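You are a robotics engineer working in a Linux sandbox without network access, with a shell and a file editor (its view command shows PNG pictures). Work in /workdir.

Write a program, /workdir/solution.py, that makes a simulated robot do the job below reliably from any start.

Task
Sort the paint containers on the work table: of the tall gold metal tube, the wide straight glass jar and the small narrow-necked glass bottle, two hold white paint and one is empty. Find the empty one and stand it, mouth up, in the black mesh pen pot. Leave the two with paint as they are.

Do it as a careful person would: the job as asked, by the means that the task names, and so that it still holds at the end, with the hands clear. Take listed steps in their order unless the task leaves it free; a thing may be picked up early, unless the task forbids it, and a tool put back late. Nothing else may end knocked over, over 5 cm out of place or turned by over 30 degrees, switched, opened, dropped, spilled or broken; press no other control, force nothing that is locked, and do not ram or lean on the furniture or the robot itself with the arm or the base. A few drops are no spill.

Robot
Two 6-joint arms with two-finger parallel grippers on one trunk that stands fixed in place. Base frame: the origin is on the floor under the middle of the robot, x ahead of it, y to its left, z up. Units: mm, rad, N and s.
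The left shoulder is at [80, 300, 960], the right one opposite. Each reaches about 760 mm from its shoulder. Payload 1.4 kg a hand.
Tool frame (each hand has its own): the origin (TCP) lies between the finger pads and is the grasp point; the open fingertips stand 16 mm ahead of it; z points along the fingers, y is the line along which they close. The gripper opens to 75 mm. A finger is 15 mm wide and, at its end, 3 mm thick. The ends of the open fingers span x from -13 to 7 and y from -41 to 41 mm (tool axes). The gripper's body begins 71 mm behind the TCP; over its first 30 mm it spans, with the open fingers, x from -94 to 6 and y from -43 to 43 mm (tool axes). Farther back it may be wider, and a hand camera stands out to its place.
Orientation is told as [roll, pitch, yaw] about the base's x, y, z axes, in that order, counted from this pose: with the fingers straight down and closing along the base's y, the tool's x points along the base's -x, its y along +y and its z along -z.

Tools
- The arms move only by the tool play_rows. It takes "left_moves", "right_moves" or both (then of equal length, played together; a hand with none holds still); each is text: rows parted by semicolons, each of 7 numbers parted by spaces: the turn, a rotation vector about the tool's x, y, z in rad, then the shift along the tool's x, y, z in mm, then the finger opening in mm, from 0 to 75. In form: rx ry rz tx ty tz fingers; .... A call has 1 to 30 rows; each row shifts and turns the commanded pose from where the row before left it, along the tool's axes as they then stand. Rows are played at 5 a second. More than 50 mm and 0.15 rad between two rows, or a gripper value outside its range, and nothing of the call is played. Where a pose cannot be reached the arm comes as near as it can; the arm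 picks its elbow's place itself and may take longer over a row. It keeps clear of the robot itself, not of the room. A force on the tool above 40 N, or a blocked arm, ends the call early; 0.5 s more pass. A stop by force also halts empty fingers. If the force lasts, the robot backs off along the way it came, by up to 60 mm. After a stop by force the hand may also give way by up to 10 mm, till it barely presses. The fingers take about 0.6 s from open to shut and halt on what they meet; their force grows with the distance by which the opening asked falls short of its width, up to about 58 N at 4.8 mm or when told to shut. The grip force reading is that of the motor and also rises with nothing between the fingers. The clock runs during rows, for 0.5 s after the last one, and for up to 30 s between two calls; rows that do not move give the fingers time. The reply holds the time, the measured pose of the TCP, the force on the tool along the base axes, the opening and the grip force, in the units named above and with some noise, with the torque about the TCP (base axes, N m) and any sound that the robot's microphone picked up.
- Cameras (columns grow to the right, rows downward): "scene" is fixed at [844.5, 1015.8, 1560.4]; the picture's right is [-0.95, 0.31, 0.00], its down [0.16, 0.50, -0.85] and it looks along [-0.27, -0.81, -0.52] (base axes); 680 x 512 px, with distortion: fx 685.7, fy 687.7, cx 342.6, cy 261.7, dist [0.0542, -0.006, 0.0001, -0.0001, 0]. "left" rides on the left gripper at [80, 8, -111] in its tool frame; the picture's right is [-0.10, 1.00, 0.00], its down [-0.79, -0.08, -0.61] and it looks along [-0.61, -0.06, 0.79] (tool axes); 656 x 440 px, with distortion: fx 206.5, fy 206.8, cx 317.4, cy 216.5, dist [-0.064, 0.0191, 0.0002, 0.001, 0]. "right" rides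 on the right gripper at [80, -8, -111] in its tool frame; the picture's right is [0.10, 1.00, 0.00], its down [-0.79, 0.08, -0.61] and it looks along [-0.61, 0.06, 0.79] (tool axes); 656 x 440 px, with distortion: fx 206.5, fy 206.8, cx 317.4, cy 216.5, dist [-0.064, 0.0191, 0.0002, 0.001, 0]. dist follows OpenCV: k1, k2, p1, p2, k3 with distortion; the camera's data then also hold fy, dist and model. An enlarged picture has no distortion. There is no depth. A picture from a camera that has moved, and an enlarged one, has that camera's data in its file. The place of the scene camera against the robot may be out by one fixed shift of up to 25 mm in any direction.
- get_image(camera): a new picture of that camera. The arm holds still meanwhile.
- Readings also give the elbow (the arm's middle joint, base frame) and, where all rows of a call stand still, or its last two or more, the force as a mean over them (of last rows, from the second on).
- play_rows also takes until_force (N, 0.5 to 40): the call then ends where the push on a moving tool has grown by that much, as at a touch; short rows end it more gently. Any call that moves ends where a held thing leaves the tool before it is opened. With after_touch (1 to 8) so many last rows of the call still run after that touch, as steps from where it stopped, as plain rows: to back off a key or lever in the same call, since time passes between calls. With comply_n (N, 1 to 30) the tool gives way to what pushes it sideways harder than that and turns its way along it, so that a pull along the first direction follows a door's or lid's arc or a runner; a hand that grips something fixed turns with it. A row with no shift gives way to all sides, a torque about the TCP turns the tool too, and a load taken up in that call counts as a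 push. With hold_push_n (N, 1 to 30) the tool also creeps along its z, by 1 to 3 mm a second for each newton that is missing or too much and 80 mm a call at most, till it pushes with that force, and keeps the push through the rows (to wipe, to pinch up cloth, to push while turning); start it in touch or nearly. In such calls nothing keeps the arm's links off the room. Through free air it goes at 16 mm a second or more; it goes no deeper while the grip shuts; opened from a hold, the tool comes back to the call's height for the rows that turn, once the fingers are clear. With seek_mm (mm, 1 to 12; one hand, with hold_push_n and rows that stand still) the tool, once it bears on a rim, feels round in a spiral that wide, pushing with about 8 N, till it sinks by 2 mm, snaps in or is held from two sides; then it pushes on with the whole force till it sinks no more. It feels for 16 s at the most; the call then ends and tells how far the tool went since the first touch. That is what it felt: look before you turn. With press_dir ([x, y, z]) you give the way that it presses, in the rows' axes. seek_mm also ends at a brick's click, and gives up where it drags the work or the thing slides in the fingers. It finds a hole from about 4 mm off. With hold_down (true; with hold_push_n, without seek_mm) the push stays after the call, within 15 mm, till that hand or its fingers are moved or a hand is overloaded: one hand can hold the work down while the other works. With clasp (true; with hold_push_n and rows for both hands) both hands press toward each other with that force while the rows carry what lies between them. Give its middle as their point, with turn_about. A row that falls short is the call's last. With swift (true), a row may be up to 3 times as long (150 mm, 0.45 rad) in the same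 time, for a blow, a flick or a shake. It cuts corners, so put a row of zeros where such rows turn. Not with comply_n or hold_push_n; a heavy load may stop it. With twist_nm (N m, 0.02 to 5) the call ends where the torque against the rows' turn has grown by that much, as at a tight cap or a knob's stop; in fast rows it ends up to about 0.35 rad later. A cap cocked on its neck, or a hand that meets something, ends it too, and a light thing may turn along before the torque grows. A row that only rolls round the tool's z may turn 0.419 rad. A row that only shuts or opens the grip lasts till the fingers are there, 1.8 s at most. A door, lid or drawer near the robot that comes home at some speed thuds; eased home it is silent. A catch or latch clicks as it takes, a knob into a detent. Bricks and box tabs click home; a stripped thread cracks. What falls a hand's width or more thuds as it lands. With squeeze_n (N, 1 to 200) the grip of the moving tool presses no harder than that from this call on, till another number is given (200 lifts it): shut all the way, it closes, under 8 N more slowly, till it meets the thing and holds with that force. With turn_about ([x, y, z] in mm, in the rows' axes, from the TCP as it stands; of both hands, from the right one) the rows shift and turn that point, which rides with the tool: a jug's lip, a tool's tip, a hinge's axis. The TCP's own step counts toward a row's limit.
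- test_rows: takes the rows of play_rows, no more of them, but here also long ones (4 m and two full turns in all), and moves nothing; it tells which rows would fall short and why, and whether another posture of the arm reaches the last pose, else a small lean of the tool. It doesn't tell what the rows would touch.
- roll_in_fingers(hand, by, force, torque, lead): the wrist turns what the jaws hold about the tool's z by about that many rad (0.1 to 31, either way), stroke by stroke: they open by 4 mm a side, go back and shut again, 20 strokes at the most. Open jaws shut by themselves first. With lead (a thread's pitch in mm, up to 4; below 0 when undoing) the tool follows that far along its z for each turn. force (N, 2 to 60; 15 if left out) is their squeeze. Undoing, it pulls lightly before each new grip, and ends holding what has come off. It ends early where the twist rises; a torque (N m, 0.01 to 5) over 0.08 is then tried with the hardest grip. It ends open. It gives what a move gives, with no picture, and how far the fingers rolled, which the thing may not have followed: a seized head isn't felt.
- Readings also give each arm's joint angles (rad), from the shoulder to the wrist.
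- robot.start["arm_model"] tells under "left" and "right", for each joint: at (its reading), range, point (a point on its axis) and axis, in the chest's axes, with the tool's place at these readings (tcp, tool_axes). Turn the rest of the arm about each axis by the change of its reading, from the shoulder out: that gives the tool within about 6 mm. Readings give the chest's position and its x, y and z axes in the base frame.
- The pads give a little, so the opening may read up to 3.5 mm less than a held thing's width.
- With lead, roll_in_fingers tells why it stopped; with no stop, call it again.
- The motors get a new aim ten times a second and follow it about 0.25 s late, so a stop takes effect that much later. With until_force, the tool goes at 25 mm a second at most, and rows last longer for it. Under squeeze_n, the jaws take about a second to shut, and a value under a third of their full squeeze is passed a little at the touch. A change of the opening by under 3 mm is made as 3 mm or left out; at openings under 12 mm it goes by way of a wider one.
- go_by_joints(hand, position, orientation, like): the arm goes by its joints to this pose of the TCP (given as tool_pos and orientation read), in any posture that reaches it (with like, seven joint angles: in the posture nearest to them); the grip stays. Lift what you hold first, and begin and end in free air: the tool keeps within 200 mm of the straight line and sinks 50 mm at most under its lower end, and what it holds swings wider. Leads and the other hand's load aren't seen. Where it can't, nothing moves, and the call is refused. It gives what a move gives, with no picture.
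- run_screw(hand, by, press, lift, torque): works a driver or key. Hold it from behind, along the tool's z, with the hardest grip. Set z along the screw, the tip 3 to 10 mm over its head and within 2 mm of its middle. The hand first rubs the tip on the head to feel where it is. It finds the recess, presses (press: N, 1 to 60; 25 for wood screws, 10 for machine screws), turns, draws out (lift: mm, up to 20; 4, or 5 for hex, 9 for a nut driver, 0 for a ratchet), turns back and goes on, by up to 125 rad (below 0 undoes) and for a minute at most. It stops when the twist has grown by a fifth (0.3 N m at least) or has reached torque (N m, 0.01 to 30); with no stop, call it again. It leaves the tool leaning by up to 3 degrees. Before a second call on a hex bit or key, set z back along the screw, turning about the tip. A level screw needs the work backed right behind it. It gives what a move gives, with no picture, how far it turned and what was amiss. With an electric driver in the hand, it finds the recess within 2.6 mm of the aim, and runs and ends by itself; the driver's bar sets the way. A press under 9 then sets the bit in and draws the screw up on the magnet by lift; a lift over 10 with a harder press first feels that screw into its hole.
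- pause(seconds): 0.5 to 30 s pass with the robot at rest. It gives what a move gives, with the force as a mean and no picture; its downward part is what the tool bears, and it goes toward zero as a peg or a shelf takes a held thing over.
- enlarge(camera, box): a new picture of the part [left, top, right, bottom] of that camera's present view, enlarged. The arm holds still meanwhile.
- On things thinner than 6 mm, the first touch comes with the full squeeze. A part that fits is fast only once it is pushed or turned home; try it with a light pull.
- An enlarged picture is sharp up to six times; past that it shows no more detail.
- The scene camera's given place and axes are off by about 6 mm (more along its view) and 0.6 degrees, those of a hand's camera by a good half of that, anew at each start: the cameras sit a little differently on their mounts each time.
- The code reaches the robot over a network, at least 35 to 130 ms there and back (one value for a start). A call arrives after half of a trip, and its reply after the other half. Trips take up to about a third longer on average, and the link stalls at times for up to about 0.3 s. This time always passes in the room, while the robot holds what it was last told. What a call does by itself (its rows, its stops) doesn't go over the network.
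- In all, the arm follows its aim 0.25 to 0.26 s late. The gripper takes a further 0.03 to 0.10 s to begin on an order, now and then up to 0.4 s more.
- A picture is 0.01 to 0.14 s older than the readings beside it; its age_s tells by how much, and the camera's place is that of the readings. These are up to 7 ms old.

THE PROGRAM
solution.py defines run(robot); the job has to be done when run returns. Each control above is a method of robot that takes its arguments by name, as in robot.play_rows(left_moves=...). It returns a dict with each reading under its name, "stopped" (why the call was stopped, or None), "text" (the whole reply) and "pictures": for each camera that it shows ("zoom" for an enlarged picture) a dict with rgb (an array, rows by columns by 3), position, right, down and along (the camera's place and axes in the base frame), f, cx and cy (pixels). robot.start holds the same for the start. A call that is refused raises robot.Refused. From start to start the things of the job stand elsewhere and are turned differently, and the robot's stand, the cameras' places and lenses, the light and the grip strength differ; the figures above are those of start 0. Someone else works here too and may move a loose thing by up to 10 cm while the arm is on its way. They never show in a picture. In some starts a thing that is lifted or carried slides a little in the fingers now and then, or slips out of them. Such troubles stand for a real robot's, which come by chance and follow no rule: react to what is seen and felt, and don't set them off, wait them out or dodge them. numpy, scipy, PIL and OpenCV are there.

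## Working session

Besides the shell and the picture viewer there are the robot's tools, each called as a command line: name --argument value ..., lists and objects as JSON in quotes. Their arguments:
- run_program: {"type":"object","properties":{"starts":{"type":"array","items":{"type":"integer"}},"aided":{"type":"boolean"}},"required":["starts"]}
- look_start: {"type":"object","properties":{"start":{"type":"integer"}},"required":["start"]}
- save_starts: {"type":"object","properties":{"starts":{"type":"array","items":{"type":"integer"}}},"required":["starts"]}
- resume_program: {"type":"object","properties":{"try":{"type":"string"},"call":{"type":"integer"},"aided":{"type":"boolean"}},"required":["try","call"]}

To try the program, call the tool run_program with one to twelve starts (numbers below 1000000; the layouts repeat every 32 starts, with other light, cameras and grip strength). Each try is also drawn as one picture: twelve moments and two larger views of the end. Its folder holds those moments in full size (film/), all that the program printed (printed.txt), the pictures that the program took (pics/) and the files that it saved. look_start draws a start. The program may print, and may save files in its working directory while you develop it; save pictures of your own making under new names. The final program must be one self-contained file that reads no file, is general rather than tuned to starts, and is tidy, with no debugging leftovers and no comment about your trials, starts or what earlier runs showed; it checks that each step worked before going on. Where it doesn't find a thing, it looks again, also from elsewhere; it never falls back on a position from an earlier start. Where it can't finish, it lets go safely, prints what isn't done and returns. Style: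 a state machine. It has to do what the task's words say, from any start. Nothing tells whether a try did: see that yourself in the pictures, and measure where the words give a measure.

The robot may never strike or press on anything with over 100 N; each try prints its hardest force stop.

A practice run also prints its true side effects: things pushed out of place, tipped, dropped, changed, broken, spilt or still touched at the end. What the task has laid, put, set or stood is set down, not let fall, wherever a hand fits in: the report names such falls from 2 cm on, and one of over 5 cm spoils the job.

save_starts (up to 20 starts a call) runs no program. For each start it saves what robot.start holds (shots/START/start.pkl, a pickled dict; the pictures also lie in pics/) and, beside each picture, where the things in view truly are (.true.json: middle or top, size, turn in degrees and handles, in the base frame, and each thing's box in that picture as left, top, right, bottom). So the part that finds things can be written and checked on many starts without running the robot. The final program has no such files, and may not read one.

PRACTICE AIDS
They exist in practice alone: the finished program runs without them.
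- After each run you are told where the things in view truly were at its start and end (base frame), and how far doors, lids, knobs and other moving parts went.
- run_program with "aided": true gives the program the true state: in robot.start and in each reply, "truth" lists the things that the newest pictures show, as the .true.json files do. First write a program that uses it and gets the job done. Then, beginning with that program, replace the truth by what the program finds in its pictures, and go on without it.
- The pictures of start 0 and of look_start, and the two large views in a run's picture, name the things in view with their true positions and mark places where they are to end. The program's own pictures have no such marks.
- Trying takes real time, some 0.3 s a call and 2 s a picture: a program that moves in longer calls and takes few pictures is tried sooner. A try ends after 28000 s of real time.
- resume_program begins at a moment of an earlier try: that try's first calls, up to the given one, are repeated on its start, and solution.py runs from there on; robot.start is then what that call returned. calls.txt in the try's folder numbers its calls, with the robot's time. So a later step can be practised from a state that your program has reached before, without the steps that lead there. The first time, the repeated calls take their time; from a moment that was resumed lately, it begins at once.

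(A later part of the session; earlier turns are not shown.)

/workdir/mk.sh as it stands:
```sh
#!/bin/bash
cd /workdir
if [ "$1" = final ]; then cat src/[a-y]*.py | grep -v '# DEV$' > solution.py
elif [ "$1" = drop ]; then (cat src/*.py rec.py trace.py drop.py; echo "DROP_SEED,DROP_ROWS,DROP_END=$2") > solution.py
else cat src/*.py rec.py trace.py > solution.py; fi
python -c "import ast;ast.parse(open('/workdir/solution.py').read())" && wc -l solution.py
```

```bash
cd /workdir; cat src/e_vision.py src/f_belief.py
```

```text
# ---------------------------------------------------------------- seeing

# Each thing's tell-tale colour, and the parts that have it as (radius, from height, to height,
# 1 for a solid or -1 for a hole). Of the glass containers it is the paint that shows.
LOOKS = {"tube": ("gold", [(23.7, 0, 210, 1), (22, 209, 210, -1)]),
         "pot": ("grey", [(41, 93, 98, 1), (36.8, 93, 98, -1), (41, 0, 9, 1)]),
         "jar": ("white", [(40, 10, 78, 1)]),
         "bottle": ("white", [(33, 9, 41, 1)])}
EDGE_BIAS = {"gold": 0.7, "grey": 0.9, "white": 2.5}
WORK_AREA = np.array([[420.0, 870.0], [-340.0, 470.0]])


def ramp(value, low, high):
    return np.clip((value - low) / (high - low), 0, 1)


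def grid(xs, ys, zs):
    return np.stack(np.meshgrid(xs, ys, zs, indexing="ij"), axis=-1).reshape(-1, 3).astype(float)


class Lens:
    """Where a camera stands and how it maps the room to its picture."""

    def __init__(self, picture):
        axes = np.column_stack([picture[key] for key in ("right", "down", "along")])
        self.given = Pose(np.array(picture["position"], float), axes)
        self.eye, self.axes = self.given.pos, self.given.rot
        self.focal = np.array([picture["f"], picture.get("fy", picture["f"])])
        self.centre = np.array([picture["cx"], picture["cy"]])
        self.distortion = picture.get("dist", np.zeros(5))
        self.size = np.array(picture["rgb"].shape[1::-1])

    def place(self, pose):
        self.eye, self.axes = pose.pos, pose.rot
        return self

    def project(self, points):
        """The pixels of points, and whether they lie in the picture."""
        seen = (points - self.eye) @ self.axes
        depth = np.maximum(seen[..., 2], 1.0)
        x, y = seen[..., 0] / depth, seen[..., 1] / depth
        k1, k2, p1, p2, _ = self.distortion
        if k1:
            square = np.minimum(x * x + y * y, 6.0)
            radial = 1 + square * (k1 + k2 * square)
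            x, y = (x * radial + 2 * p1 * x * y + p2 * (square + 2 * x * x),
                    y * radial + 2 * p2 * x * y + p1 * (square + 2 * y * y))
        u, v = x * self.focal[0] + self.centre[0], y * self.focal[1] + self.centre[1]
        inside = (u >= 1) & (v >= 1) & (u <= self.size[0] - 2) & (v <= self.size[1] - 2)
        return np.stack([u, v], axis=-1), inside

    def box_round(self, points):
        """The part of the picture that holds these points, if there is one."""
        pixels, inside = self.project(points)
        low, high = np.maximum(pixels.min(axis=0), 0), np.minimum(pixels.max(axis=0), self.size)
        if not inside.any() or min(high - low) < 12:
            return None
        return [int(value) for value in (*low, *high)]


class View(Lens):
    """One picture, as colour maps that are measured against the table's brown."""

    def __init__(self, camera, picture, table, arm_balls):
        super().__init__(picture)
        self.camera, self.arm_balls, self.blockers = camera, arm_balls, arm_balls
        red, green, blue = cv2.split(np.log(
            cv2.GaussianBlur(picture["rgb"].astype(np.float32), (0, 0), 0.9) + 8))
        tones = np.dstack([(red + green + blue) / 3, red - green, green - blue])
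        self.table = self.table_tone(tones) if table is None else table
        light, red, yellow = cv2.split(tones - self.table.astype(np.float32))
        self.maps = {
            "gold": ramp(yellow, 0.1, 0.45) * ramp(red, -0.24, -0.14) * ramp(red, 0.5, 0.35),
            "grey": ramp(red, -0.02, -0.14) * ramp(yellow, 0.2, 0.08) * ramp(light, 1.0, 0.6),
            "white": (ramp(light, 0.3, 0.7) * ramp(abs(red + 0.17), 0.09, 0.055)
                      * ramp(abs(yellow + 0.02), 0.14, 0.09))}

    def table_tone(self, tones):
        pixels, inside = self.project(grid(range(500, 900, 8), range(-200, 300, 8), [TABLE]))
        found = tones[tuple(pixels[inside].astype(int).T[::-1])]
        brown = (found[:, 0] < 4.4) & (found[:, 1] > 0.07) & (found[:, 1] < 0.35) & (found[:, 2] < 0.25)
        return np.median(found[brown], axis=0) if brown.sum() > 50 else np.array([3.8, 0.18, 0.09])

    def hides(self, points):
        """Whether one of the blocking balls is in front of each point."""
        middles, radii = self.blockers[:, :3] - self.eye, self.blockers[:, 3] + 4
        apart = norm(middles) > radii + 20
        middles, rays = middles[apart], unit(points - self.eye)
        nearest = np.clip(rays @ middles.T, 0, norm(points - self.eye)[:, None])
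        return (norm(nearest[..., None] * rays[:, None] - middles) < radii[apart]).any(axis=1)

    def sample(self, colour, points):
        """A colour map at a table of points, and whether each is in the picture."""
        pixels, inside = self.project(points)
        pixels = np.clip(pixels, -5, 5000).astype(np.float32)
        return cv2.remap(self.maps[colour], pixels, None, cv2.INTER_LINEAR), inside


def shows_no_paint(view, stance):
    """Whether a view has a free line to where a glass should stand, and no paint shows there."""
    points = stance.at(28.0) + grid((-15, 0, 15), (-15, 0, 15), [0])
    white, inside = view.sample("white", points[None])
    free = inside[0] & ~view.hides(points)
    return free.mean() > 0.6 and white[0][free].mean() < 0.2


def outline(name, stance, eye, spacing):
    """Points along a thing's outline as seen from the eye, and the directions out of it."""
    axes = frame(stance.axis, eye - stance.foot)
    away, _, above = axes.T @ (eye - stance.foot)
    all_points, all_normals = [], []
    for radius, low, high, solid in LOOKS[name][1]:
        if solid < 0 and above < high + 0.1 * away:
            continue
        graze = np.arccos(min(radius / away, 1))
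        count = int(2 * np.pi * radius / spacing)
        angles = (np.arange(count) + 0.5) * 2 * np.pi / count - np.pi
        parts = []
        for height, cap_shows in ((high, above > high), (low, above < low)):
            arc = angles[((abs(angles) < graze) != cap_shows) == (solid > 0)]
            parts += [(a, height, -np.sin(a), np.cos(a), 0) for a in arc]
        for height in np.arange(low + spacing, high - spacing / 2, spacing):
            parts += [(-graze, height, 0, 0, 1), (graze, height, 0, 0, 1)]
        parts = np.array(parts).reshape(-1, 5)
        local = np.column_stack([radius * np.cos(parts[:, 0]), radius * np.sin(parts[:, 0]), parts[:, 1]])
        points = stance.foot + local @ axes.T
        normals = unit(np.cross(points - eye, parts[:, 2:] @ axes.T))
        outward_sign = np.sign(dot(normals, points - stance.at((low + high) / 2)))
        all_points.append(points)
        all_normals.append(normals * (solid * outward_sign)[:, None])
    return np.vstack(all_points), np.vstack(all_normals)


def scan(view, name, stance, offsets):
    """How well a thing's outline matches the picture at each of these offsets from a stance."""
    colour = LOOKS[name][0]
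    points, normals = outline(name, stance, view.eye, 16)
    inset, outset = (2.5, 5.0) if name == "pot" else (7.0, 7.0)
    inner, seen = view.sample(colour, offsets[:, None] + (points - inset * normals))
    outer, also_seen = view.sample(colour, offsets[:, None] + (points + outset * normals))
    return ((inner * (1.25 - outer) - 0.25 * outer) * (seen & also_seen)).mean(axis=1)


def find_edges(view, colour, points, normals, reach):
    """How far out from each point its colour ends, how clearly, and whether it is in view."""
    pixel = np.median(norm(points - view.eye)) / view.focal[0]
    step = max(0.6 * pixel, reach / 20)
    width, count = max(2, round(max(2 * pixel, 1.8) / step)), int(np.ceil(reach / step))
    along = np.arange(-count - width - 1, count + width + 2) * step
    lines = points[:, None] + along[None, :, None] * normals[:, None]
    beside = 1.2 * unit(np.cross(points - view.eye, normals))[:, None]
    samples = [view.sample(colour, lines + side * beside) for side in (0, -1, 1)]
    profile, inside = np.mean([values for values, _ in samples], axis=0), samples[0][1]
    kernel = np.r_[np.ones(width), 0, -np.ones(width)] / width
    windows = np.lib.stride_tricks.sliding_window_view
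    drop = (windows(profile, len(kernel), axis=1) @ kernel) * windows(inside, len(kernel), axis=1).all(-1)
    along = along[width:-width]
    best = 1 + np.argmax((drop * (1 - 0.35 * (along / along[-1]) ** 2))[:, 1:-1], axis=1)
    before, peak, after = (drop[np.arange(len(points)), best + i] for i in (-1, 0, 1))
    fine = np.clip(0.5 * (before - after) / np.minimum(before - 2 * peak + after, -1e-3), -1, 1)
    return along[best] + fine * step, peak, inside[:, inside.shape[1] // 2]


@dataclass
class Sighting:
    """A thing's stance as one picture has it. The gauge (6 x 6) turns a deviation from it into
    independent errors in standard deviations; the quality is the share of the outline found."""
    stance: Stance
    gauge: np.ndarray
    quality: float


def deviation(name, stance, other):
    """The shift of the middle and the turn of the axis that take the other stance to this one."""
    half = HEIGHT[name] / 2
    return np.r_[stance.at(half) - other.at(half), np.cross(other.axis, stance.axis)]


def edge_biases(stance, eye, points, normals):
    """Ways in which light and blur may shift whole stretches of an outline, one a column."""
    across = unit(np.cross(stance.axis, eye - stance.foot))
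    sideways, endways = normals @ across, normals @ unit(np.cross(eye - stance.foot, across))
    height = (points - stance.foot) @ stance.axis
    share = (height - height.min()) / np.ptp(height)
    columns = [np.ones(len(points))]
    for sign in (-1, 1):
        side = np.maximum(sign * sideways, 0)
        columns += [side * share, side * (1 - share), 1.5 * np.maximum(sign * endways, 0)]
    return np.column_stack(columns)


def gauge_of(weight, half):
    """The root of a weight. What an outline tells only faintly, such as distance, counts less still."""
    scale = np.r_[np.ones(3), np.full(3, half)]
    strength, modes = np.linalg.eigh(weight / np.outer(scale, scale))
    strength = np.maximum(strength, 0)
    return (modes * strength / np.sqrt(strength + 0.25)).T * scale


def fit(view, name, guess):
    """Lay a thing's outline on the edges of its colour, beginning at a guess."""
    colour, half, stance = LOOKS[name][0], HEIGHT[name] / 2, guess
    pixel = norm(guess.at(half) - view.eye) / view.focal[0]
    noise = (0.4 + 0.3 * pixel) * (2 if colour == "white" else 1)
    bias = EDGE_BIAS[colour] + 0.3 * pixel
    prior = np.diag(1 / np.r_[np.full(3, 30.0), np.full(3, 5 * DEG), np.full(7, bias)] ** 2)
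    for reach in np.maximum((12, 9, 6, 4, 3, 3), 4 * noise):
        points, normals = outline(name, stance, view.eye, 5)
        offsets, clarity, inside = find_edges(view, colour, points, normals, reach)
        slopes = np.hstack([normals, np.cross(points - stance.at(half), normals),
                            edge_biases(stance, view.eye, points, normals)])
        inside &= ~view.hides(points + offsets[:, None] * normals)
        trust, change = inside * ramp(clarity, 0.15, 0.45), np.zeros(13)
        drift = np.r_[deviation(name, stance, guess), np.zeros(7)]
        for scale in np.maximum(np.array([1.5, 0.9, 0.6, 0.45]) * reach, 3 * noise):
            agree = trust * np.maximum(1 - ((offsets - slopes @ change) / scale) ** 2, 0) ** 2
            weighted = slopes.T * agree / (2 * max(noise, scale / 4)) ** 2
            weight = weighted @ slopes
            change = np.linalg.solve(weight + prior, weighted @ offsets - prior @ drift)
        axis = turn(change[3:6]) @ stance.axis
        stance = Stance(stance.at(half) + change[:3] - half * axis, axis)
    weight = weight[:6, :6] - weight[:6, 6:] @ np.linalg.solve((weight + prior)[6:, 6:], weight[6:, :6])
    return Sighting(stance, gauge_of(weight, half), agree.sum() / max(inside.sum(), 0.5 * len(points)))


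def best_places(view, scored, count):
    """Of (score, stance) pairs, the best few stances that lie apart in the picture."""
    places = []
    for score, stance in sorted(scored, key=lambda pair: -pair[0]):
        apart = all(norm(square_to(stance.foot - old.foot, unit(old.foot - view.eye))) > 14
                    for old in places)
        if score > 0.06 and apart and len(places) < count:
            places.append(stance)
    return places


def look_near(view, name, guess, spread):
    """Sightings of a thing within some mm of where it should be."""
    ray = unit(guess.at(HEIGHT[name] / 2) - view.eye)
    steps = 4 * np.arange(-(spread // 4), spread // 4 + 1)
    offsets = grid(steps, steps, (-spread / 2, 0, spread / 2)) @ frame(ray, guess.axis).T
    scores = scan(view, name, guess, offsets)
    places = best_places(view, [(scores[i], guess.shifted(offsets[i])) for i in np.argsort(-scores)[:40]], 2)
    if places and name == "tube":
        # The near and the far rim of its mouth are easily taken for each other.
        places += [guess] + [places[0].shifted(slide * guess.axis) for slide in (-14, 14)]
    return [fit(view, name, place) for place in places]


def look_all_over(view, name, area):
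    """Look for a thing that stands anywhere in an area, given as ranges of x and y."""
    steps, scored = np.arange(-42, 43, 6), []
    offsets = grid(steps, steps, (-18, 0, 18))
    for foot in grid(*(np.arange(low + 45, high, 90) for low, high in area), [TABLE]):
        if view.project(foot + np.vstack([offsets[::37], offsets[::37] + HEIGHT[name] * UP]))[1].any():
            scores = scan(view, name, Stance(foot), offsets)
            scored.append((scores.max(), Stance(foot + offsets[scores.argmax()])))
    return [fit(view, name, place) for place in best_places(view, scored, 4)]

# ---------------------------------------------------------------- keeping track

CAMERAS = ("scene", *HANDS)
SLOT = {name: slice(6 * i, 6 * i + 6) for i, name in enumerate((*CAMERAS, *RADIUS))}
NO_ERROR = Pose(np.zeros(3), np.eye(3))
FAINTEST = {"tube": 0.25, "pot": 0.22, "jar": 0.35, "bottle": 0.35}
CONVINCING = 0.33
GATE = 36.0


def evidence(name, qualities):
    return sum(quality - FAINTEST[name] for quality in qualities.values())


def doubt_of(shift, tilt):
    """The covariance of a shift and a turn that have these standard deviations."""
    return np.diag(np.r_[np.broadcast_to(shift, 3), np.broadcast_to(tilt, 3)] ** 2)


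def lever(arm):
    """How a shift and a turn about a pivot show at a point this far from it."""
    return np.block([[np.eye(3), np.cross(np.eye(3), arm).T], [np.zeros((3, 3)), np.eye(3)]])


SCENE_DOUBT = doubt_of(14.0, 0.5 * DEG)
HAND_DOUBT = doubt_of(8.0, 2.6 * DEG)
ON_TABLE = doubt_of((35.0, 35.0, 1.2), 0.4 * DEG)


class Belief:
    """A Kalman filter on where the things are and how far the scene camera and the hands
    lie from where they are said to be. A held tube is kept in the frame of its hand."""

    def __init__(self, given):
        self.given = dict(given)
        self.error = dict.fromkeys(CAMERAS, NO_ERROR)
        self.things, self.holder, self.grip = {}, None, None
        self.doubt = block_diag(SCENE_DOUBT, HAND_DOUBT, HAND_DOUBT, *[ON_TABLE] * len(RADIUS))

    def pose(self, part):
        return self.given[part] @ self.error[part]

    def pivot(self, part):
        return backed(self.pose(part), 100).pos

    def corrected(self, camera, given):
        """The true pose of what rides with a camera's carrier and is said to be at a pose."""
        return self.pose(camera) @ self.given[camera].inverse() @ given

    def placed(self, view, name):
        """The view from its camera's true pose, with the arms and the tube in a thing's way."""
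        view.blockers = view.arm_balls
        if name != "tube" and "tube" in self.things:
            spine = self.things["tube"].at(np.linspace(18, 192, 9))
            view.blockers = np.vstack([view.arm_balls, np.column_stack([spine, np.full(9, 22.0)])])
        return view.place(self.corrected(view.camera, view.given))

    def put(self, name, stance, doubt):
        """Start afresh on a thing."""
        self.things[name] = stance
        self.doubt[SLOT[name], :] = self.doubt[:, SLOT[name]] = 0
        self.loosen(name, doubt)

    def loosen(self, name, doubt):
        self.doubt[SLOT[name], SLOT[name]] += doubt

    def take_hold(self, hand):
        self.holder, self.grip = hand, self.things["tube"].moved(self.pose(hand).inverse())
        self.put("tube", self.things["tube"], doubt_of(8.0, 3 * DEG))

    def let_go(self, stance, doubt):
        self.holder = self.grip = None
        self.put("tube", stance, doubt)

    def hand_moved(self, hand, given):
        """The farther a hand goes, the less its old error tells about the new one."""
        before, self.given[hand] = self.given[hand], given
        keep = np.exp(-0.006 - norm(given.pos - before.pos) / 1500
                      - norm(turn_between(before.rot, given.rot)) / 3)
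        self.error[hand] = NO_ERROR.toward(self.error[hand], keep)
        self.doubt[SLOT[hand], :] *= keep
        self.doubt[:, SLOT[hand]] *= keep
        self.loosen(hand, (1 - keep ** 2) * HAND_DOUBT)
        if hand == self.holder:
            self.things["tube"] = self.grip.moved(self.pose(hand))
            self.loosen("tube", doubt_of((1.5, 1.5, 12.0), 0.8 * DEG))

    def slopes(self, name, height, camera=None):
        """How all errors show at a height on a thing, in the room or as a camera sees it."""
        stance, slopes = self.things[name], np.zeros((6, len(self.doubt)))
        slopes[:, SLOT[name]] = lever((height - HEIGHT[name] / 2) * stance.axis)
        if name == "tube" and self.holder:
            slopes[:, SLOT[self.holder]] += lever(stance.at(height) - self.pivot(self.holder))
        if camera:
            slopes[:, SLOT[camera]] -= lever(stance.at(height) - self.pivot(camera))
        return slopes

    def widest(self, slopes):
        """The standard deviation of these combinations of errors, in its worst direction."""
        return np.sqrt(np.linalg.eigvalsh(slopes @ self.doubt @ slopes.T)[-1])

    def amend(self, change):
        for name, stance in self.things.items():
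            shift, tip = change[SLOT[name]].reshape(2, 3)
            axis, half = turn(tip) @ stance.axis, HEIGHT[name] / 2
            self.things[name] = Stance(stance.at(half) + shift - half * axis, axis)
        if self.holder:
            self.grip = self.things["tube"].moved(self.pose(self.holder).inverse())
        for part in CAMERAS:
            shift, tip = change[SLOT[part]].reshape(2, 3)
            pose, pivot = self.pose(part), self.pivot(part)
            pose = Pose(pivot + shift + turn(tip) @ (pose.pos - pivot), turn(tip) @ pose.rot)
            self.error[part] = self.given[part].inverse() @ pose
        if self.holder:
            self.things["tube"] = self.grip.moved(self.pose(self.holder))

    def sight(self, name, view):
        """The best sighting of a thing near its place, as gauged slopes, gauged miss and quality."""
        self.placed(view, name)
        guess, slopes = self.things[name], self.slopes(name, HEIGHT[name] / 2, view.camera)
        if not view.project(guess.at(np.linspace(0, HEIGHT[name], 5)))[1].any():
            return None
        options = []
        for seen in look_near(view, name, guess, min(2.5 * self.widest(slopes[:3]) + 8, 60)):
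            gauge = seen.gauge
            if name == "tube" and view.camera == self.holder:
                # The dark mirror image of the fingers passes for the tube's end.
                gauge = square_to(gauge.T, unit(gauge[:, :3] @ seen.stance.axis)).T
            rows, miss = gauge @ slopes, gauge @ deviation(name, seen.stance, guess)
            surprise = miss @ np.linalg.solve(np.eye(6) + rows @ self.doubt @ rows.T, miss)
            NOTE(name, view, seen, miss, surprise)  # DEV
            if seen.quality > FAINTEST[name] and surprise < GATE:
                options.append((seen.quality - 0.006 * surprise, (rows, miss, seen.quality)))
        return max(options, key=lambda option: option[0])[1] if options else None

    def absorb(self, views):
        """Take in what the views show near the known places. Gives the quality by thing and camera."""
        seen = {name: {} for name in RADIUS}
        found = [(name, view.camera, *sighting) for name in self.things for view in views
                 if (sighting := self.sight(name, view))]
        if not found:
            return seen
        names, cameras, rows, miss, qualities = zip(*found)
        rows, miss = np.vstack(rows), np.hstack(miss)
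        trust, known = np.ones(len(miss)), np.linalg.inv(self.doubt)
        for _ in range(6):
            self.doubt = np.linalg.inv(known + rows.T * trust @ rows)
            change = self.doubt @ rows.T @ (trust * miss)
            left_over = (miss - rows @ change) ** 2
            trust = 1 / (1 + (left_over / 7) ** 2)
        self.amend(change)
        NOTE2({(n, c): 1 / (1 + (x / 12) ** 2) for n, c, x in zip(names, cameras, left_over.reshape(-1, 6).sum(axis=1))})  # DEV
        for name, camera, quality, misfit in zip(names, cameras, qualities, left_over.reshape(-1, 6)):
            if misfit.sum() < GATE:
                seen[name][camera] = quality
        return seen

    def age(self):
        """Loosen all a little, lest the same small bias be taken in time and again."""
        self.loosen("scene", doubt_of(0.7, 0.03 * DEG))
        for hand in HANDS:
            self.loosen(hand, doubt_of(1.0, 0.3 * DEG))
        for name in self.things:
            self.loosen(name, doubt_of((1.5, 1.5, 0.3), 0.1 * DEG))

    def vacancies(self, name, views):
        """How many views show no paint where this glass container is believed to stand."""
        if name not in GLASS or name not in self.things:
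            return 0
        return sum(shows_no_paint(self.placed(view, name), self.things[name]) for view in views)

    def other_places(self, name, views, area):
        """Where in an area these views suggest that a thing may stand, the likeliest first."""
        found = [seen for view in views for seen in look_all_over(self.placed(view, name), name, area)]
        places = []
        for seen in sorted(found, key=lambda seen: -seen.quality):
            foot = level(seen.stance.at(40)) + TABLE * UP
            if seen.quality > FAINTEST[name] + 0.08 and all(norm(foot - old) > 35 for old in places):
                places.append(foot)
        return places[:3]

    def mixes_up_glass(self):
        feet = [self.things[name].foot for name in GLASS if name in self.things]
        return len(feet) == 2 and norm(feet[0] - feet[1]) < 55

    def updated(self, views):
        """The belief after these views, and the quality of each sighting by thing and camera.
        A thing that some view misses is tried at other places, for it may have been moved."""
        def outcome(before):
            after = deepcopy(before)
            seen = after.absorb(views)
            return after, seen, sum(evidence(name, seen[name]) - 0.2 * after.vacancies(name, views)
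                                    for name in RADIUS)

        self.age()
        before = self
        after, seen, score = outcome(before)
        for name in RADIUS:
            if name == "tube" and self.holder or name in GLASS and max(seen[name].values(), default=0) > 0.55:
                continue
            area, known, reach = WORK_AREA, after.things.get(name), np.inf
            if known:
                reach = 45 if name in GLASS and not after.vacancies(name, views) else 135
                area = known.foot[:2, None] + np.array([-reach, reach])
            to_beat = score + 0.2
            for foot in after.other_places(name, [view for view in views if view.camera not in seen[name]], area):
                moved = deepcopy(before)
                moved.put(name, Stance(foot), ON_TABLE)
                trial, trial_seen, trial_score = outcome(moved)
                foot = level(trial.things[name].foot) + TABLE * UP
                if (trial_score > to_beat and evidence(name, trial_seen[name]) > CONVINCING
                        and not trial.mixes_up_glass() and not (known and norm(foot - known.foot) > reach + 10)):
                    NOTE3(name, foot, trial_seen[name], seen[name])  # DEV
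                    moved.put(name, Stance(foot), ON_TABLE)
                    before, after, seen = moved, trial, trial_seen
                    score = to_beat = trial_score
        return after, seen
```

```bash
cd /workdir; cat src/g_rig.py src/h_job.py src/z_dev.py
```

```text
# ---------------------------------------------------------------- the robot's controls

class Stopped(Exception):
    """A move ended early, or the tube left the hand."""


def box_corners(name, stance, margin):
    """The corners of a box round a thing."""
    side = np.array([-1, 1]) * (RADIUS[name] + margin)
    return stance.foot + grid(side, side, (-margin, HEIGHT[name] + margin)) @ frame(stance.axis, (1, 0, 0)).T


class Rig:
    """The robot's controls and cameras, in terms of true poses as the belief has them."""

    def __init__(self, robot):
        self.robot = robot
        self.readings = dict(robot.start)
        self.command = {hand: self.read(hand) for hand in HANDS}
        self.fingers = dict.fromkeys(HANDS, OPEN)
        self.lenses = {camera: Lens(robot.start["pictures"][camera]) for camera in CAMERAS}
        self.belief = Belief({"scene": self.lenses["scene"].given, **self.command})
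        self.mounts = {camera: self.belief.given[camera].inverse() @ self.lenses[camera].given
                       for camera in CAMERAS}
        self.table_tones = {}

    def read(self, hand):
        attitude = Rotation.from_euler("xyz", self.readings[hand + "_orientation"]).as_matrix()
        return Pose(np.array(self.readings[hand + "_tool_pos"], float), attitude @ FINGERS_DOWN)

    def pose(self, hand):
        return self.belief.pose(hand)

    def opening(self, hand):
        return self.readings[hand + "_opening"]

    def is_borne(self, hand):
        """Whether a hand stays well over its command, as when its load has come to rest."""
        return self.read(hand).pos[2] - self.command[hand].pos[2] > 7

    def play(self, hand, commands):
        """Play one row for each commanded pose."""
        for first in range(0, len(commands), 30):
            rows = []
            for pose in commands[first:first + 30]:
                step = self.command[hand].inverse() @ pose
                row = [*Rotation.from_matrix(step.rot).as_rotvec(), *step.pos, self.fingers[hand]]
                rows.append(" ".join(f"{value:.5f}" for value in row))
                self.command[hand] = pose
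            reply = self.robot.play_rows(**{hand + "_moves": "; ".join(rows)})
            self.readings.update(reply)
            self.belief.hand_moved(hand, self.read(hand))
            if reply["stopped"]:
                self.command[hand] = self.read(hand)
                raise Stopped(reply["stopped"])

    def move(self, hand, poses, step=26.0):
        """Go through poses and ease into the last, keeping the lead that the soft joints need."""
        now, told = self.read(hand), self.command[hand]
        lead, twist = limited(told.pos - now.pos, 35), turn(limited(turn_between(now.rot, told.rot), 0.08))
        aims = [pose @ self.belief.error[hand].inverse() for pose in poses]
        commands = [told] + sweep([told] + [Pose(aim.pos + lead, twist @ aim.rot) for aim in aims],
                                  step, step / 250)
        self.play(hand, commands[1:-1] + [commands[-2].toward(commands[-1], s) for s in (0.65, 1)])

    def settle(self, hand, target, point=NO_ERROR.pos, step=12.0):
        """Go to a pose close by, then take out what friction leaves at a point of the tool."""
        aim = target @ self.belief.error[hand].inverse()
        self.move(hand, [target], step)
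        for _ in range(2):
            now = self.read(hand)
            miss = aim.pos - now.pos + (aim.rot - now.rot) @ point
            there = norm(level(miss)) < 2 and abs(miss[2]) < 7 and norm(turn_between(now.rot, aim.rot)) < 0.03
            if there or miss[2] < 0 and self.is_borne(hand):
                return
            self.move(hand, [now.toward(aim, 0.8) @ self.belief.error[hand]], step)

    def relax(self, hand):
        """Bring the command back to where the hand is, so that it presses on nothing."""
        self.play(hand, sweep([self.command[hand], self.read(hand)], 20, 0.08))

    def set_fingers(self, hand, openings):
        for opening in openings:
            self.fingers[hand] = opening
            self.play(hand, [self.command[hand]])

    def look(self, cameras, close_on=()):
        """Take pictures of some things, or of the work area, and bring the belief up to date."""
        belief, views = self.belief, []
        points = [box_corners(name, belief.things[name], 40) for name in close_on]
        points = points or [grid(*WORK_AREA, (TABLE, TABLE + 230))]
        balls = np.vstack([balls_at(hand, [self.pose(hand)]) for hand in HANDS])
        for camera in cameras:
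            box = self.lenses[camera].place(belief.pose(camera) @ self.mounts[camera]).box_round(np.vstack(points))
            if box:
                picture = self.robot.enlarge(camera=camera, box=box)["pictures"]["zoom"]
                views.append(View(camera, picture, self.table_tones.get(camera), balls))
                self.table_tones[camera] = views[-1].table
        self.belief, seen = belief.updated(views)
        LOOKED(self, views, seen)  # DEV
        return seen

# ---------------------------------------------------------------- the job

LOOKOUTS = [(400, 240, 28 * DEG), (330, 340, 40 * DEG), (430, 140, 0.0)]
HELD_WIDTH = (36.0, 58.0)
SAFE_OVERLAP = 45.0
MOST_REGRIPS, MOST_VISITS = 3, 10


class State(Enum):
    RAISE = "raise_hands"
    SURVEY = "survey"
    PLAN = "make_plan"
    APPROACH = "approach"
    REACH = "reach"
    GRASP = "grasp"
    LIFT = "lift"
    CARRY = "carry"
    ALIGN = "align"
    INSERT = "insert"
    RELEASE = "release"
    VERIFY = "verify"
    PUT_BACK = "put_back"
    RECOVER = "recover"
    DONE = "done"


class Stuck(Exception):
    """The job can't be finished."""


class Job:
    """The state machine. Each state is a method that returns the next state."""

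    def __init__(self, robot):
        self.robot, self.rig = robot, Rig(robot)
        self.plan = self.home = self.first_grip = None
        self.planned_feet, self.visits = {}, Counter()

    def run(self):
        state = State.RAISE
        try:
            while state is not State.DONE:
                self.visits[state] += 1
                ENTER(self, state)  # DEV
                if self.visits[state] > MOST_VISITS:
                    raise Stuck(f"step {state.name} keeps failing")
                try:
                    state = getattr(self, state.value)()
                except (Stopped, self.robot.Refused) as trouble:
                    print(f"{state.name} was cut short: {trouble}")
                    state = State.RECOVER
        except Stuck as reason:
            self.give_up(reason)
        else:
            print("Done: the empty tube stands mouth up in the pen pot.")

    # ------------------------------------------------------------ what is known

    @property
    def belief(self):
        return self.rig.belief

    @property
    def tube(self):
        return self.belief.things["tube"]

    @property
    def pot(self):
        return self.belief.things["pot"]

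    def around(self, hand):
        other = other_hand(hand)
        around = Surroundings(dict(self.belief.things), balls_at(other, [self.rig.pose(other)]))
        return around.without("tube") if hand == self.belief.holder else around

    def note_places(self):
        self.planned_feet = {name: stance.foot for name, stance in self.belief.things.items()
                             if not (name == "tube" and self.belief.holder)}

    def something_moved(self):
        return any(norm(self.belief.things[name].foot - foot) > 18
                   for name, foot in self.planned_feet.items())

    def height_in_pot(self):
        return self.tube.foot[2] - self.pot.foot[2] - POT_FLOOR

    def tube_in_pot(self):
        return (self.height_in_pot() < RIM - 6
                and norm(level(self.tube.foot - self.pot.foot)) < RADIUS["pot"] - RADIUS["tube"] + 8)

    def holds_tube(self, hand):
        return self.rig.fingers[hand] == 0 and HELD_WIDTH[0] < self.rig.opening(hand) < HELD_WIDTH[1]

    def needs_regrip(self):
        """Whether the tube has slid so far that another slide could take it out of the fingers."""
        at_first, now = (dot(grip.at(HEIGHT["tube"]), grip.axis) for grip in (self.first_grip, self.belief.grip))
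        return now < min(at_first - 16, SAFE_OVERLAP) and self.visits[State.GRASP] <= MOST_REGRIPS

    def look(self, close_on=(), cameras=CAMERAS):
        """Look at some things, and all round if one of them doesn't show."""
        if self.belief.holder and not self.holds_tube(self.belief.holder):
            raise Stopped("the tube has left the fingers")
        seen = self.rig.look(cameras, close_on)
        return seen if all(seen[name] for name in close_on) else self.rig.look(CAMERAS)

    # ------------------------------------------------------------ moves

    def go_to_any(self, hand, goals):
        """Take an empty hand to the first of some poses to which there is a clear way."""
        for goal in goals:
            value, way = plan_route(hand, self.rig.pose(hand), goal, self.around(hand))
            if value > 0:
                self.rig.move(hand, way[1:])
                return True
        return False

    def travel(self, way):
        """Take the working hand along a way, leg by leg, while nothing has moved or slid."""
        hand, grip = self.plan.hand, self.belief.grip
        poses = sweep(way, 20, 0.08)
        ends = [end for end in range(len(poses) - 4, 1, -8)][::-1] + [len(poses)]
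        for first, end in zip([0] + ends, ends):
            self.rig.move(hand, poses[first:end], 18 if grip else 26)
            self.look()
            if self.something_moved() or (grip and norm(self.belief.grip.foot - grip.foot) > 14):
                return False
        return True

    def move_tube(self, stance, heading, step=12.0):
        grip = self.belief.grip
        self.rig.settle(self.plan.hand, tool_for(grip, stance, heading), grip.foot, step)

    def present_heading(self):
        return unit(level(self.rig.pose(self.plan.hand).rot[:, 2]))

    def post_watcher(self, work, other_eyes):
        """Put the free hand where its camera sees the pot and is out of the way of the work."""
        plan = self.plan
        around = Surroundings(dict(self.belief.things), balls_at(plan.hand, work))
        poses = plan_watch(plan.watcher, self.pot.at(105), around, self.belief.pose("scene").pos, other_eyes)
        return self.go_to_any(plan.watcher, poses[:6] + [lookout(plan.watcher, *LOOKOUTS[1])])

    def work_at_pot(self, grip):
        poses = [self.plan.placing.tool(grip, self.pot, height) for height in (HOVER_HEIGHT + 20, 0)]
        return poses + [backed(poses[-1], STANDOFF)]

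    def lower_onto(self, stance, heading):
        """Bring the tube down till the support takes it and the hand sinks no more."""
        rig, hand = self.rig, self.plan.hand
        self.move_tube(stance, heading, 9)
        for _ in range(5):
            before, above = rig.read(hand).pos[2], self.tube.foot[2] - stance.foot[2]
            if above < -8 or rig.is_borne(hand):
                return
            rig.move(hand, [rig.pose(hand).shifted(-np.clip(above + 8, 8, 18) * UP)], 6)
            if above < 6 and before - rig.read(hand).pos[2] < 2:
                return

    def let_go(self):
        """Open the fingers and draw them back from the tube."""
        hand = self.plan.hand
        if self.belief.holder:
            foot = self.tube.foot
            support = TABLE + POT_FLOOR * self.tube_in_pot()
            self.belief.let_go(Stance(level(foot) + support * UP), doubt_of((10.0, 10.0, 2.0), 4 * DEG))
        self.rig.relax(hand)
        self.rig.set_fingers(hand, (56, OPEN))
        self.rig.move(hand, [backed(self.rig.pose(hand), STANDOFF)], 14)

    def stand_on_table(self, spot, heading):
        self.lower_onto(Stance(level(spot) + TABLE * UP), heading)
        self.let_go()
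        return State.PLAN if evidence("tube", self.look(["tube"])["tube"]) > CONVINCING else State.SURVEY

    # ------------------------------------------------------------ states

    def raise_hands(self):
        for hand in HANDS:
            self.rig.move(hand, [self.rig.pose(hand).shifted(100 * UP)])
        return State.SURVEY

    def survey(self):
        """Find the things. The jar and the bottle are found by their white paint,
        so where both show, the tube is the empty one."""
        sightings = Counter()
        for place in LOOKOUTS:
            for hand in HANDS:
                self.go_to_any(hand, [lookout(hand, *place)])
            for name, qualities in self.rig.look(CAMERAS).items():
                if sightings[name] or name in GLASS or evidence(name, qualities) > CONVINCING:
                    sightings[name] += len(qualities)
                else:
                    self.belief.things.pop(name, None)
            if all(sightings[name] >= 2 for name in RADIUS):
                break
        for name in GLASS:
            if name not in self.belief.things:
                raise Stuck(f"no paint shows in the {name}, so the tube isn't known to be the empty one")
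        for name in ("tube", "pot"):
            if name not in self.belief.things:
                raise Stuck(f"the {name} isn't seen standing on the table")
        return State.VERIFY if self.tube_in_pot() else State.PLAN

    def make_plan(self):
        self.note_places()
        plan = plan_job(Surroundings(dict(self.belief.things)))
        if not plan:
            raise Stuck("neither hand has a clear way to take the tube to the pot")
        self.plan, self.home = plan, self.tube.foot
        at_tube = tool_for(plan.grip, self.tube, plan.heading)
        work = [backed(at_tube, STANDOFF), at_tube, at_tube.shifted(120 * UP), *self.work_at_pot(plan.grip)]
        self.post_watcher(work + [work[2].toward(work[3], 0.5)], [self.belief.pose("scene").pos])
        return State.APPROACH

    def approach(self):
        plan = self.plan
        goal = backed(tool_for(plan.grip, self.tube, plan.heading), STANDOFF)
        value, way = plan_route(plan.hand, self.rig.pose(plan.hand), goal, self.around(plan.hand))
        if value <= 0:
            return State.SURVEY
        return State.REACH if self.travel(way) else State.PLAN

    def reach(self):
        """Close in on the tube in stages, aiming by the hand's own camera."""
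        plan, stages = self.plan, [STANDOFF, 46, 0]

        def goal():
            return backed(tool_for(plan.grip, self.tube, plan.heading), stages[0])

        def on_aim():
            miss = self.rig.pose(plan.hand).inverse() @ goal()
            up, aside, ahead = abs(miss.pos)
            slack = stages[0] / 20
            return aside < 3.5 + slack and ahead < 6 + 2 * slack and up < 9 + slack

        for _ in range(9):
            if on_aim() and len(stages) > 1:
                stages.pop(0)
            self.rig.settle(plan.hand, goal())
            seen = self.look(["tube"], (plan.hand, "scene"))
            if self.something_moved() or plan.hand not in seen["tube"]:
                break
            if on_aim() and len(stages) == 1:
                return State.GRASP
        self.rig.move(plan.hand, [backed(self.rig.pose(plan.hand), STANDOFF - stages[0])], 14)
        return State.PLAN if self.something_moved() else State.SURVEY

    def grasp(self):
        self.rig.set_fingers(self.plan.hand, (58, 0))
        if not self.holds_tube(self.plan.hand):
            raise Stopped("the fingers didn't close on the tube")
        self.belief.take_hold(self.plan.hand)
        self.home, self.first_grip = self.tube.foot, self.belief.grip
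        return State.LIFT

    def lift(self):
        for _ in range(3):
            foot = self.tube.foot
            self.move_tube(Stance(level(foot) + max(foot[2] + 10, TABLE + 34) * UP), self.present_heading())
            self.look(["tube"])
            if self.needs_regrip():
                return State.PUT_BACK
            if self.tube.foot[2] > TABLE + 16:
                return State.CARRY
        return State.PUT_BACK

    def carry(self):
        plan, grip = self.plan, self.belief.grip
        self.note_places()
        if self.tube.foot[2] < TABLE + 12:
            return State.LIFT
        value, plan.placing = plan_placing(plan.hand, grip, Surroundings(dict(self.belief.things)))
        if value <= 0:
            return State.PUT_BACK
        work = self.work_at_pot(grip)
        if min(self.around(plan.hand).margins(plan.hand, work)[1]) < 12:
            self.post_watcher(work + [self.rig.pose(plan.hand)], [self.belief.pose("scene").pos])
        # The higher it comes in, the less a slide on the way matters.
        for height in (HOVER_HEIGHT + 20, HOVER_HEIGHT):
            goal = plan.placing.tool(grip, self.pot, height)
            value, way = plan_route(plan.hand, self.rig.pose(plan.hand), goal, self.around(plan.hand), grip)
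            if value > 0 and (height == HOVER_HEIGHT or posture(plan.hand, [goal])[0][0] > 20):
                return State.ALIGN if self.travel(way) else State.CARRY
        return State.PUT_BACK

    def align(self):
        """Bring the tube's foot just over the middle of the pot, as seen from two sides."""
        placing, eyes = self.plan.placing, []
        for _ in range(12):
            seen = self.look(["tube", "pot"])
            goal = placing.stance(self.pot, RIM + 12)
            aside, above = norm(level(goal.foot - self.tube.foot)), self.height_in_pot() - RIM
            doubt = self.belief.widest((self.belief.slopes("tube", 0) - self.belief.slopes("pot", RIM))[:2])
            SAY("aside %.1f above %.0f doubt %.1f tilt %.1f" % (aside, above, doubt, norm(goal.axis - self.tube.axis) / DEG))  # DEV
            if self.something_moved() or aside > 30:
                return State.CARRY
            if doubt > 3.6 or not seen["pot"] or not seen["tube"]:
                eyes.append((self.rig.pose(self.plan.watcher) @ self.rig.mounts[self.plan.watcher]).pos)
                self.post_watcher(self.work_at_pot(self.belief.grip), eyes)
            elif aside < 3.5 and above < 22 and norm(goal.axis - self.tube.axis) < 3 * DEG or self.tube_in_pot():
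                return State.INSERT
            elif aside > 7 and above < 8:
                self.move_tube(self.tube.shifted((20 - above) * UP), placing.heading)
            else:
                self.move_tube(goal.shifted(min(aside, 12) * UP * (aside > 7)), placing.heading)
        return State.PUT_BACK

    def insert(self):
        placing = self.plan.placing
        if self.height_in_pot() > 70:
            self.move_tube(placing.stance(self.pot, 58), placing.heading, 9)
            self.look(["tube", "pot"])
            if not self.tube_in_pot():
                return State.RECOVER
        self.lower_onto(placing.stance(self.pot, 0), placing.heading)
        self.look(["tube", "pot"])
        return State.RELEASE if self.tube_in_pot() and self.height_in_pot() < 10 else State.RECOVER

    def release(self):
        self.let_go()
        return State.VERIFY

    def verify(self):
        hand = self.plan.hand if self.plan else HANDS[0]
        self.go_to_any(hand, [lookout(hand, *place) for place in LOOKOUTS])
        seen = self.look(["tube", "pot"])
        if seen["tube"] and seen["pot"] and self.tube_in_pot() and self.tube.tilt < 16 * DEG:
            return State.DONE
        return State.SURVEY

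    def put_back(self):
        """Stand the tube on the table again, to take it anew."""
        hand, grip = self.plan.hand, self.belief.grip
        self.note_places()
        others = [stance.foot for name, stance in self.belief.things.items() if name != "tube"]
        spots = [self.home] + [self.home + share * (foot - self.home) for foot in others for share in (0.25, 0.5)]
        spots.sort(key=lambda spot: norm(spot - self.tube.foot) + norm(spot - self.home))
        if norm(level(self.tube.foot - self.home)) < 20:
            return self.stand_on_table(self.tube.foot, self.present_heading())
        for spot in spots:
            around = self.around(hand)
            there = Surroundings({**around.things, "tube": Stance(spot)}, around.balls)
            value, heading = plan_approach(hand, grip, there)
            if value <= 0 or around.gap(Stance(spot).at(np.array([20.0, 90.0]))).min() < RADIUS["tube"] + 14:
                continue
            goal = tool_for(grip, Stance(spot + 25 * UP), heading)
            value, way = plan_route(hand, self.rig.pose(hand), goal, around, grip)
            if value > 0:
                return self.stand_on_table(spot, heading) if self.travel(way) else State.PUT_BACK
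        raise Stuck("there is no free place to stand the tube")

    def recover(self):
        hand = self.belief.holder
        if hand and self.holds_tube(hand):
            self.look(["tube", "pot"])
            if not self.tube_in_pot():
                return State.LIFT
            return State.RELEASE if self.height_in_pot() < 15 else State.INSERT
        if self.plan:
            self.let_go()
        return State.SURVEY

    def give_up(self, reason):
        print(f"Not done: the empty container isn't in the pen pot, because {reason}.")
        with suppress(Stuck, Stopped, self.robot.Refused):
            if self.belief.holder and not self.tube_in_pot():
                self.put_back()
        with suppress(Stopped, self.robot.Refused):
            if self.belief.holder:
                support = TABLE + POT_FLOOR * self.tube_in_pot()
                self.lower_onto(Stance(level(self.tube.foot) + support * UP), self.present_heading())
                self.let_go()
            for hand in HANDS:
                self.go_to_any(hand, [lookout(hand, *place) for place in LOOKOUTS])


def run(robot):
    Job(robot).run()
def NOTE(*a): pass  # DEV
def NOTE2(*a): pass  # DEV
def NOTE3(*a): pass  # DEV
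def LOOKED(*a): pass  # DEV
def ENTER(*a): pass  # DEV
def SAY(*a): pass  # DEV
```

```bash
cd /workdir; ./mk.sh; cat trace.py rec.py drop.py; cat summ.py slides.py; ls runs | tail -30
```

```text
1438 solution.py

import builtins,time as _t,traceback
NAMES={'metal tube vase':'tube','pen pot':'pot','small cylinder vase':'jar','bud vase':'bottle'}
OUT=open('detail.txt','w');G={'n':0,'path':[],'rej':[],'looks':[]}
def SAY(*a): builtins.print(*a,file=OUT,flush=True)
def NOTE3(n,foot,new,old): SAY('   PLACE',n,foot.round(),Q(new),'was',Q(old))
def ENTER(job,state):
    G['path'].append(state.name[:3]);G['rec'].tag=state.name;p=job.plan
    SAY('==',state.name,'call',len(G['rec'].log)-1,'t',job.rig.readings['time'],*((p.hand,'h%.0f p%.0f lean %.0f'%(-(p.grip.foot+8*UP)@p.grip.axis,np.degrees(np.arcsin(-p.grip.axis[2])),p.placing.lean/DEG)) if p and state.name in('APPROACH','ALIGN') else ()))
def LOOKED(rig,views,seen):
    B=rig.belief;T={NAMES[n]:t for n,t in G['rec'].truth.items() if n in NAMES};line='  L%d c%d'%(len(G['looks']),len(G['rec'].log)-1)
    for n,st in B.things.items():
        c=st.at(HEIGHT[n]/2);line+=' | %s %-6s %.0f %.0f'%(n[0],''.join('%s%d'%(k[0],min(9,10*x)) for k,x in seen[n].items()),*c[:2])
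        if n in T: line+=' (%.0f %.0f)'%tuple((c-T[n]['centre'])[:2])
        if n=='tube':
            line+=' z%.0f t%.0f'%(st.foot[2]-TABLE,st.tilt/DEG)
            if n in T: line+=' (%.0f t%.0f)'%(c[2]-T[n]['centre'][2],T[n]['tilt'])
    if B.holder: line+=' ov %.0f'%dot(B.grip.at(210.),B.grip.axis)
    SAY(line)
    G['looks'].append(dict(call=len(G['rec'].log)-1,things={n:(s.foot,s.axis) for n,s in B.things.items()},views=[(v.camera,)+(lambda p:(p.pos,p.rot))(B.corrected(v.camera,v.given)) for v in views],tones=dict(rig.table_tones),balls=views[0].arm_balls if views else None,state=G['rec'].tag))
def run(robot):
    r=G['rec']=Rec(robot)
    try: Job(r).run()
    except Exception: print(traceback.format_exc()[-700:])
    finally:
        r.save();_pk.dump(G['looks'],open('looks.pkl','wb'));print(' '.join(G['path']))
def Q(d): return ''.join('%s%d'%(k[0],min(9,10*x)) for k,x in d.items()) or '-'

import pickle as _pk
np.set_printoptions(precision=1,suppress=True,linewidth=170)
class Rec:
    def __init__(s,robot):
        s.r=robot; s.start=robot.start; s.Refused=robot.Refused; s.log=[]; s.tag=''; s.truth={}; s.note('start',{},robot.start)
    def note(s,n,k,o):
        o=dict(o); o['pictures']={c:{a:b for a,b in p.items() if a!='rgb'} for c,p in o.get('pictures',{}).items()}
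        for t in o.get('truth',[]): s.truth[t['name']]=t
        s.log.append((n,k,o,s.tag))
        if o.get('stopped'): print('   STOPPED',len(s.log)-1,o['stopped'])
        for l in o.get('text','').split('\n'):
            if n=='play_rows' and not any(l.startswith(x) for x in ('time','left_','right_','chest','left joints','right joints','stopped')): print('   TEXT',len(s.log)-1,l)
    def __getattr__(s,n):
        f=getattr(s.r,n)
        def g(**k):
            try: o=f(**k)
            except s.Refused as e:
                print('   REFUSED',n,e); s.log.append((n,k,{'pictures':{}},s.tag)); raise
            s.note(n,k,o); return o
        return g
    def save(s): _pk.dump(s.log,open('log.pkl','wb'))

# practice only: weaken the grip once, somewhere in the carry
_rec_get=Rec.__getattr__
def _drop_get(s,n):
    g=_rec_get(s,n)
    if n!='play_rows': return g
    D=s.__dict__.setdefault('drop',{'rng':np.random.default_rng(int(abs(s.start['left_tool_pos'][0]*10+s.start['right_tool_pos'][2]*1000))+DROP_SEED),'done':False})
    D.setdefault('left',int(D['rng'].integers(*DROP_ROWS)))
    def h(**k):
        key=[x for x in k if x.endswith('_moves')][0];rows=k[key].split(';')
        if D['done'] or s.tag not in('CARRY','ALIGN') or float(rows[-1].split()[-1])>0: return g(**k)
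        if len(rows)<=D['left']: D['left']-=len(rows);return g(**k)
        D['done']=True;r=D['left']
        if r:
            o=g(**{key:';'.join(rows[:r])})
            if o['stopped']: return o
        t=s.truth['metal tube vase']['centre'];p=s.truth['pen pot']['centre']
        o=g(**{key:';'.join(rows[r:]+['0 0 0 0 0 0 0']*6)},squeeze_n=1)
        print('DROP z%.0f d%.0f'%(t[2]-865,np.hypot(t[0]-p[0],t[1]-p[1])),end=' ')
        o2=g(**{key:'0 0 0 0 0 0 0; 0 0 0 0 0 0 0'},squeeze_n=200)
        if DROP_END: raise KeyboardInterrupt
        return {**o2,'stopped':o['stopped'] or o2['stopped']}
    return h
Rec.__getattr__=_drop_get
_run0=run
def run(robot):
    try: _run0(robot)
    except KeyboardInterrupt:
        robot.pause(seconds=3);o=robot.get_image(camera='scene')
        print([(t['name'][:5],t['tilt']) for t in o.get('truth',[]) if t['name'] in NAMES])
import sys,re,glob
for d in sorted(sum((glob.glob(f'/workdir/runs/{a}') for a in sys.argv[1:]),[])):
    L=open(d+'/detail.txt').read().split('\n');ov=[];plans=[];places=[];worst={};seenL=False;st='';al=[]
    for l in L:
        if l.startswith('=='):
            st=l.split()[1]
            if st=='APPROACH': w=l.split()[6:];plans.append(w[0][0]+w[1][1:]+w[2]+'/'+w[4])
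        if 'PLACE' in l and seenL:
            w=l.split();places.append(st[:3]+':'+w[1][0]+' '+' '.join(w[-3:]))
        if l.startswith('aside'): al.append(float(l.split()[5]))
        if l.startswith('  L'):
            seenL=True
            m=re.search(r'ov (-?\d+)',l)
            if m: ov.append(m.group(1))
            for p in l.split('|')[1:]:
                m=re.search(r'\((-?\d+) (-?\d+)\)',p)
                if m: e=(int(m.group(1))**2+int(m.group(2))**2)**.5;worst[p[1]]=max(worst.get(p[1],0),round(e))
    print(d.split('/')[-1][9:],' '.join(plans),'| ov',' '.join(ov),'| err',' '.join(k+str(v) for k,v in worst.items()),'| al',len(al),max(al,default=0),'|',', '.join(places))
from dev import *
from showlog import pose_of
for d in sorted(sum((glob.glob(f'/workdir/runs/{a}') for a in sys.argv[1:]),[])):
    L=pickle.load(open(d+'/log.pkl','rb'));out=[];hold=None;last=None
    for i,(n,k,o,tag) in enumerate(L):
        tr=[t for t in o.get('truth',[]) if t['name']=='metal tube vase']
        if n=='play_rows' and 'time' in o:
            for h in HANDS:
                if h+'_moves' not in k: continue
                g=float(k[h+'_moves'].split()[-1])
                if g==0: hold=h;hz=o[h+'_tool_pos'][2];op=o[h+'_opening']
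                elif h==hold: hold=None;out.append('|');last=None
        if hold and tr:
            ov=tr[0]['centre'][2]+105-hz;z=tr[0]['centre'][2]-865
            if last is None or abs(ov-last)>7: out.append('%s%d:ov%.0f z%.0f'%(tag[:1],i,ov,z));last=ov
    print(d.split('/')[-1][9:],' '.join(out))
009_start21
009_start22
009_start24
009_start25
009_start26
009_start28
009_start29
009_start30
010_start31
010_start32
010_start33
010_start34
010_start35
010_start37
010_start38
010_start39
010_start40
010_start41
010_start45
010_start50
011_start0
011_start1
011_start10
011_start14
011_start17
011_start22
011_start26
011_start29
011_start4
011_start7
```

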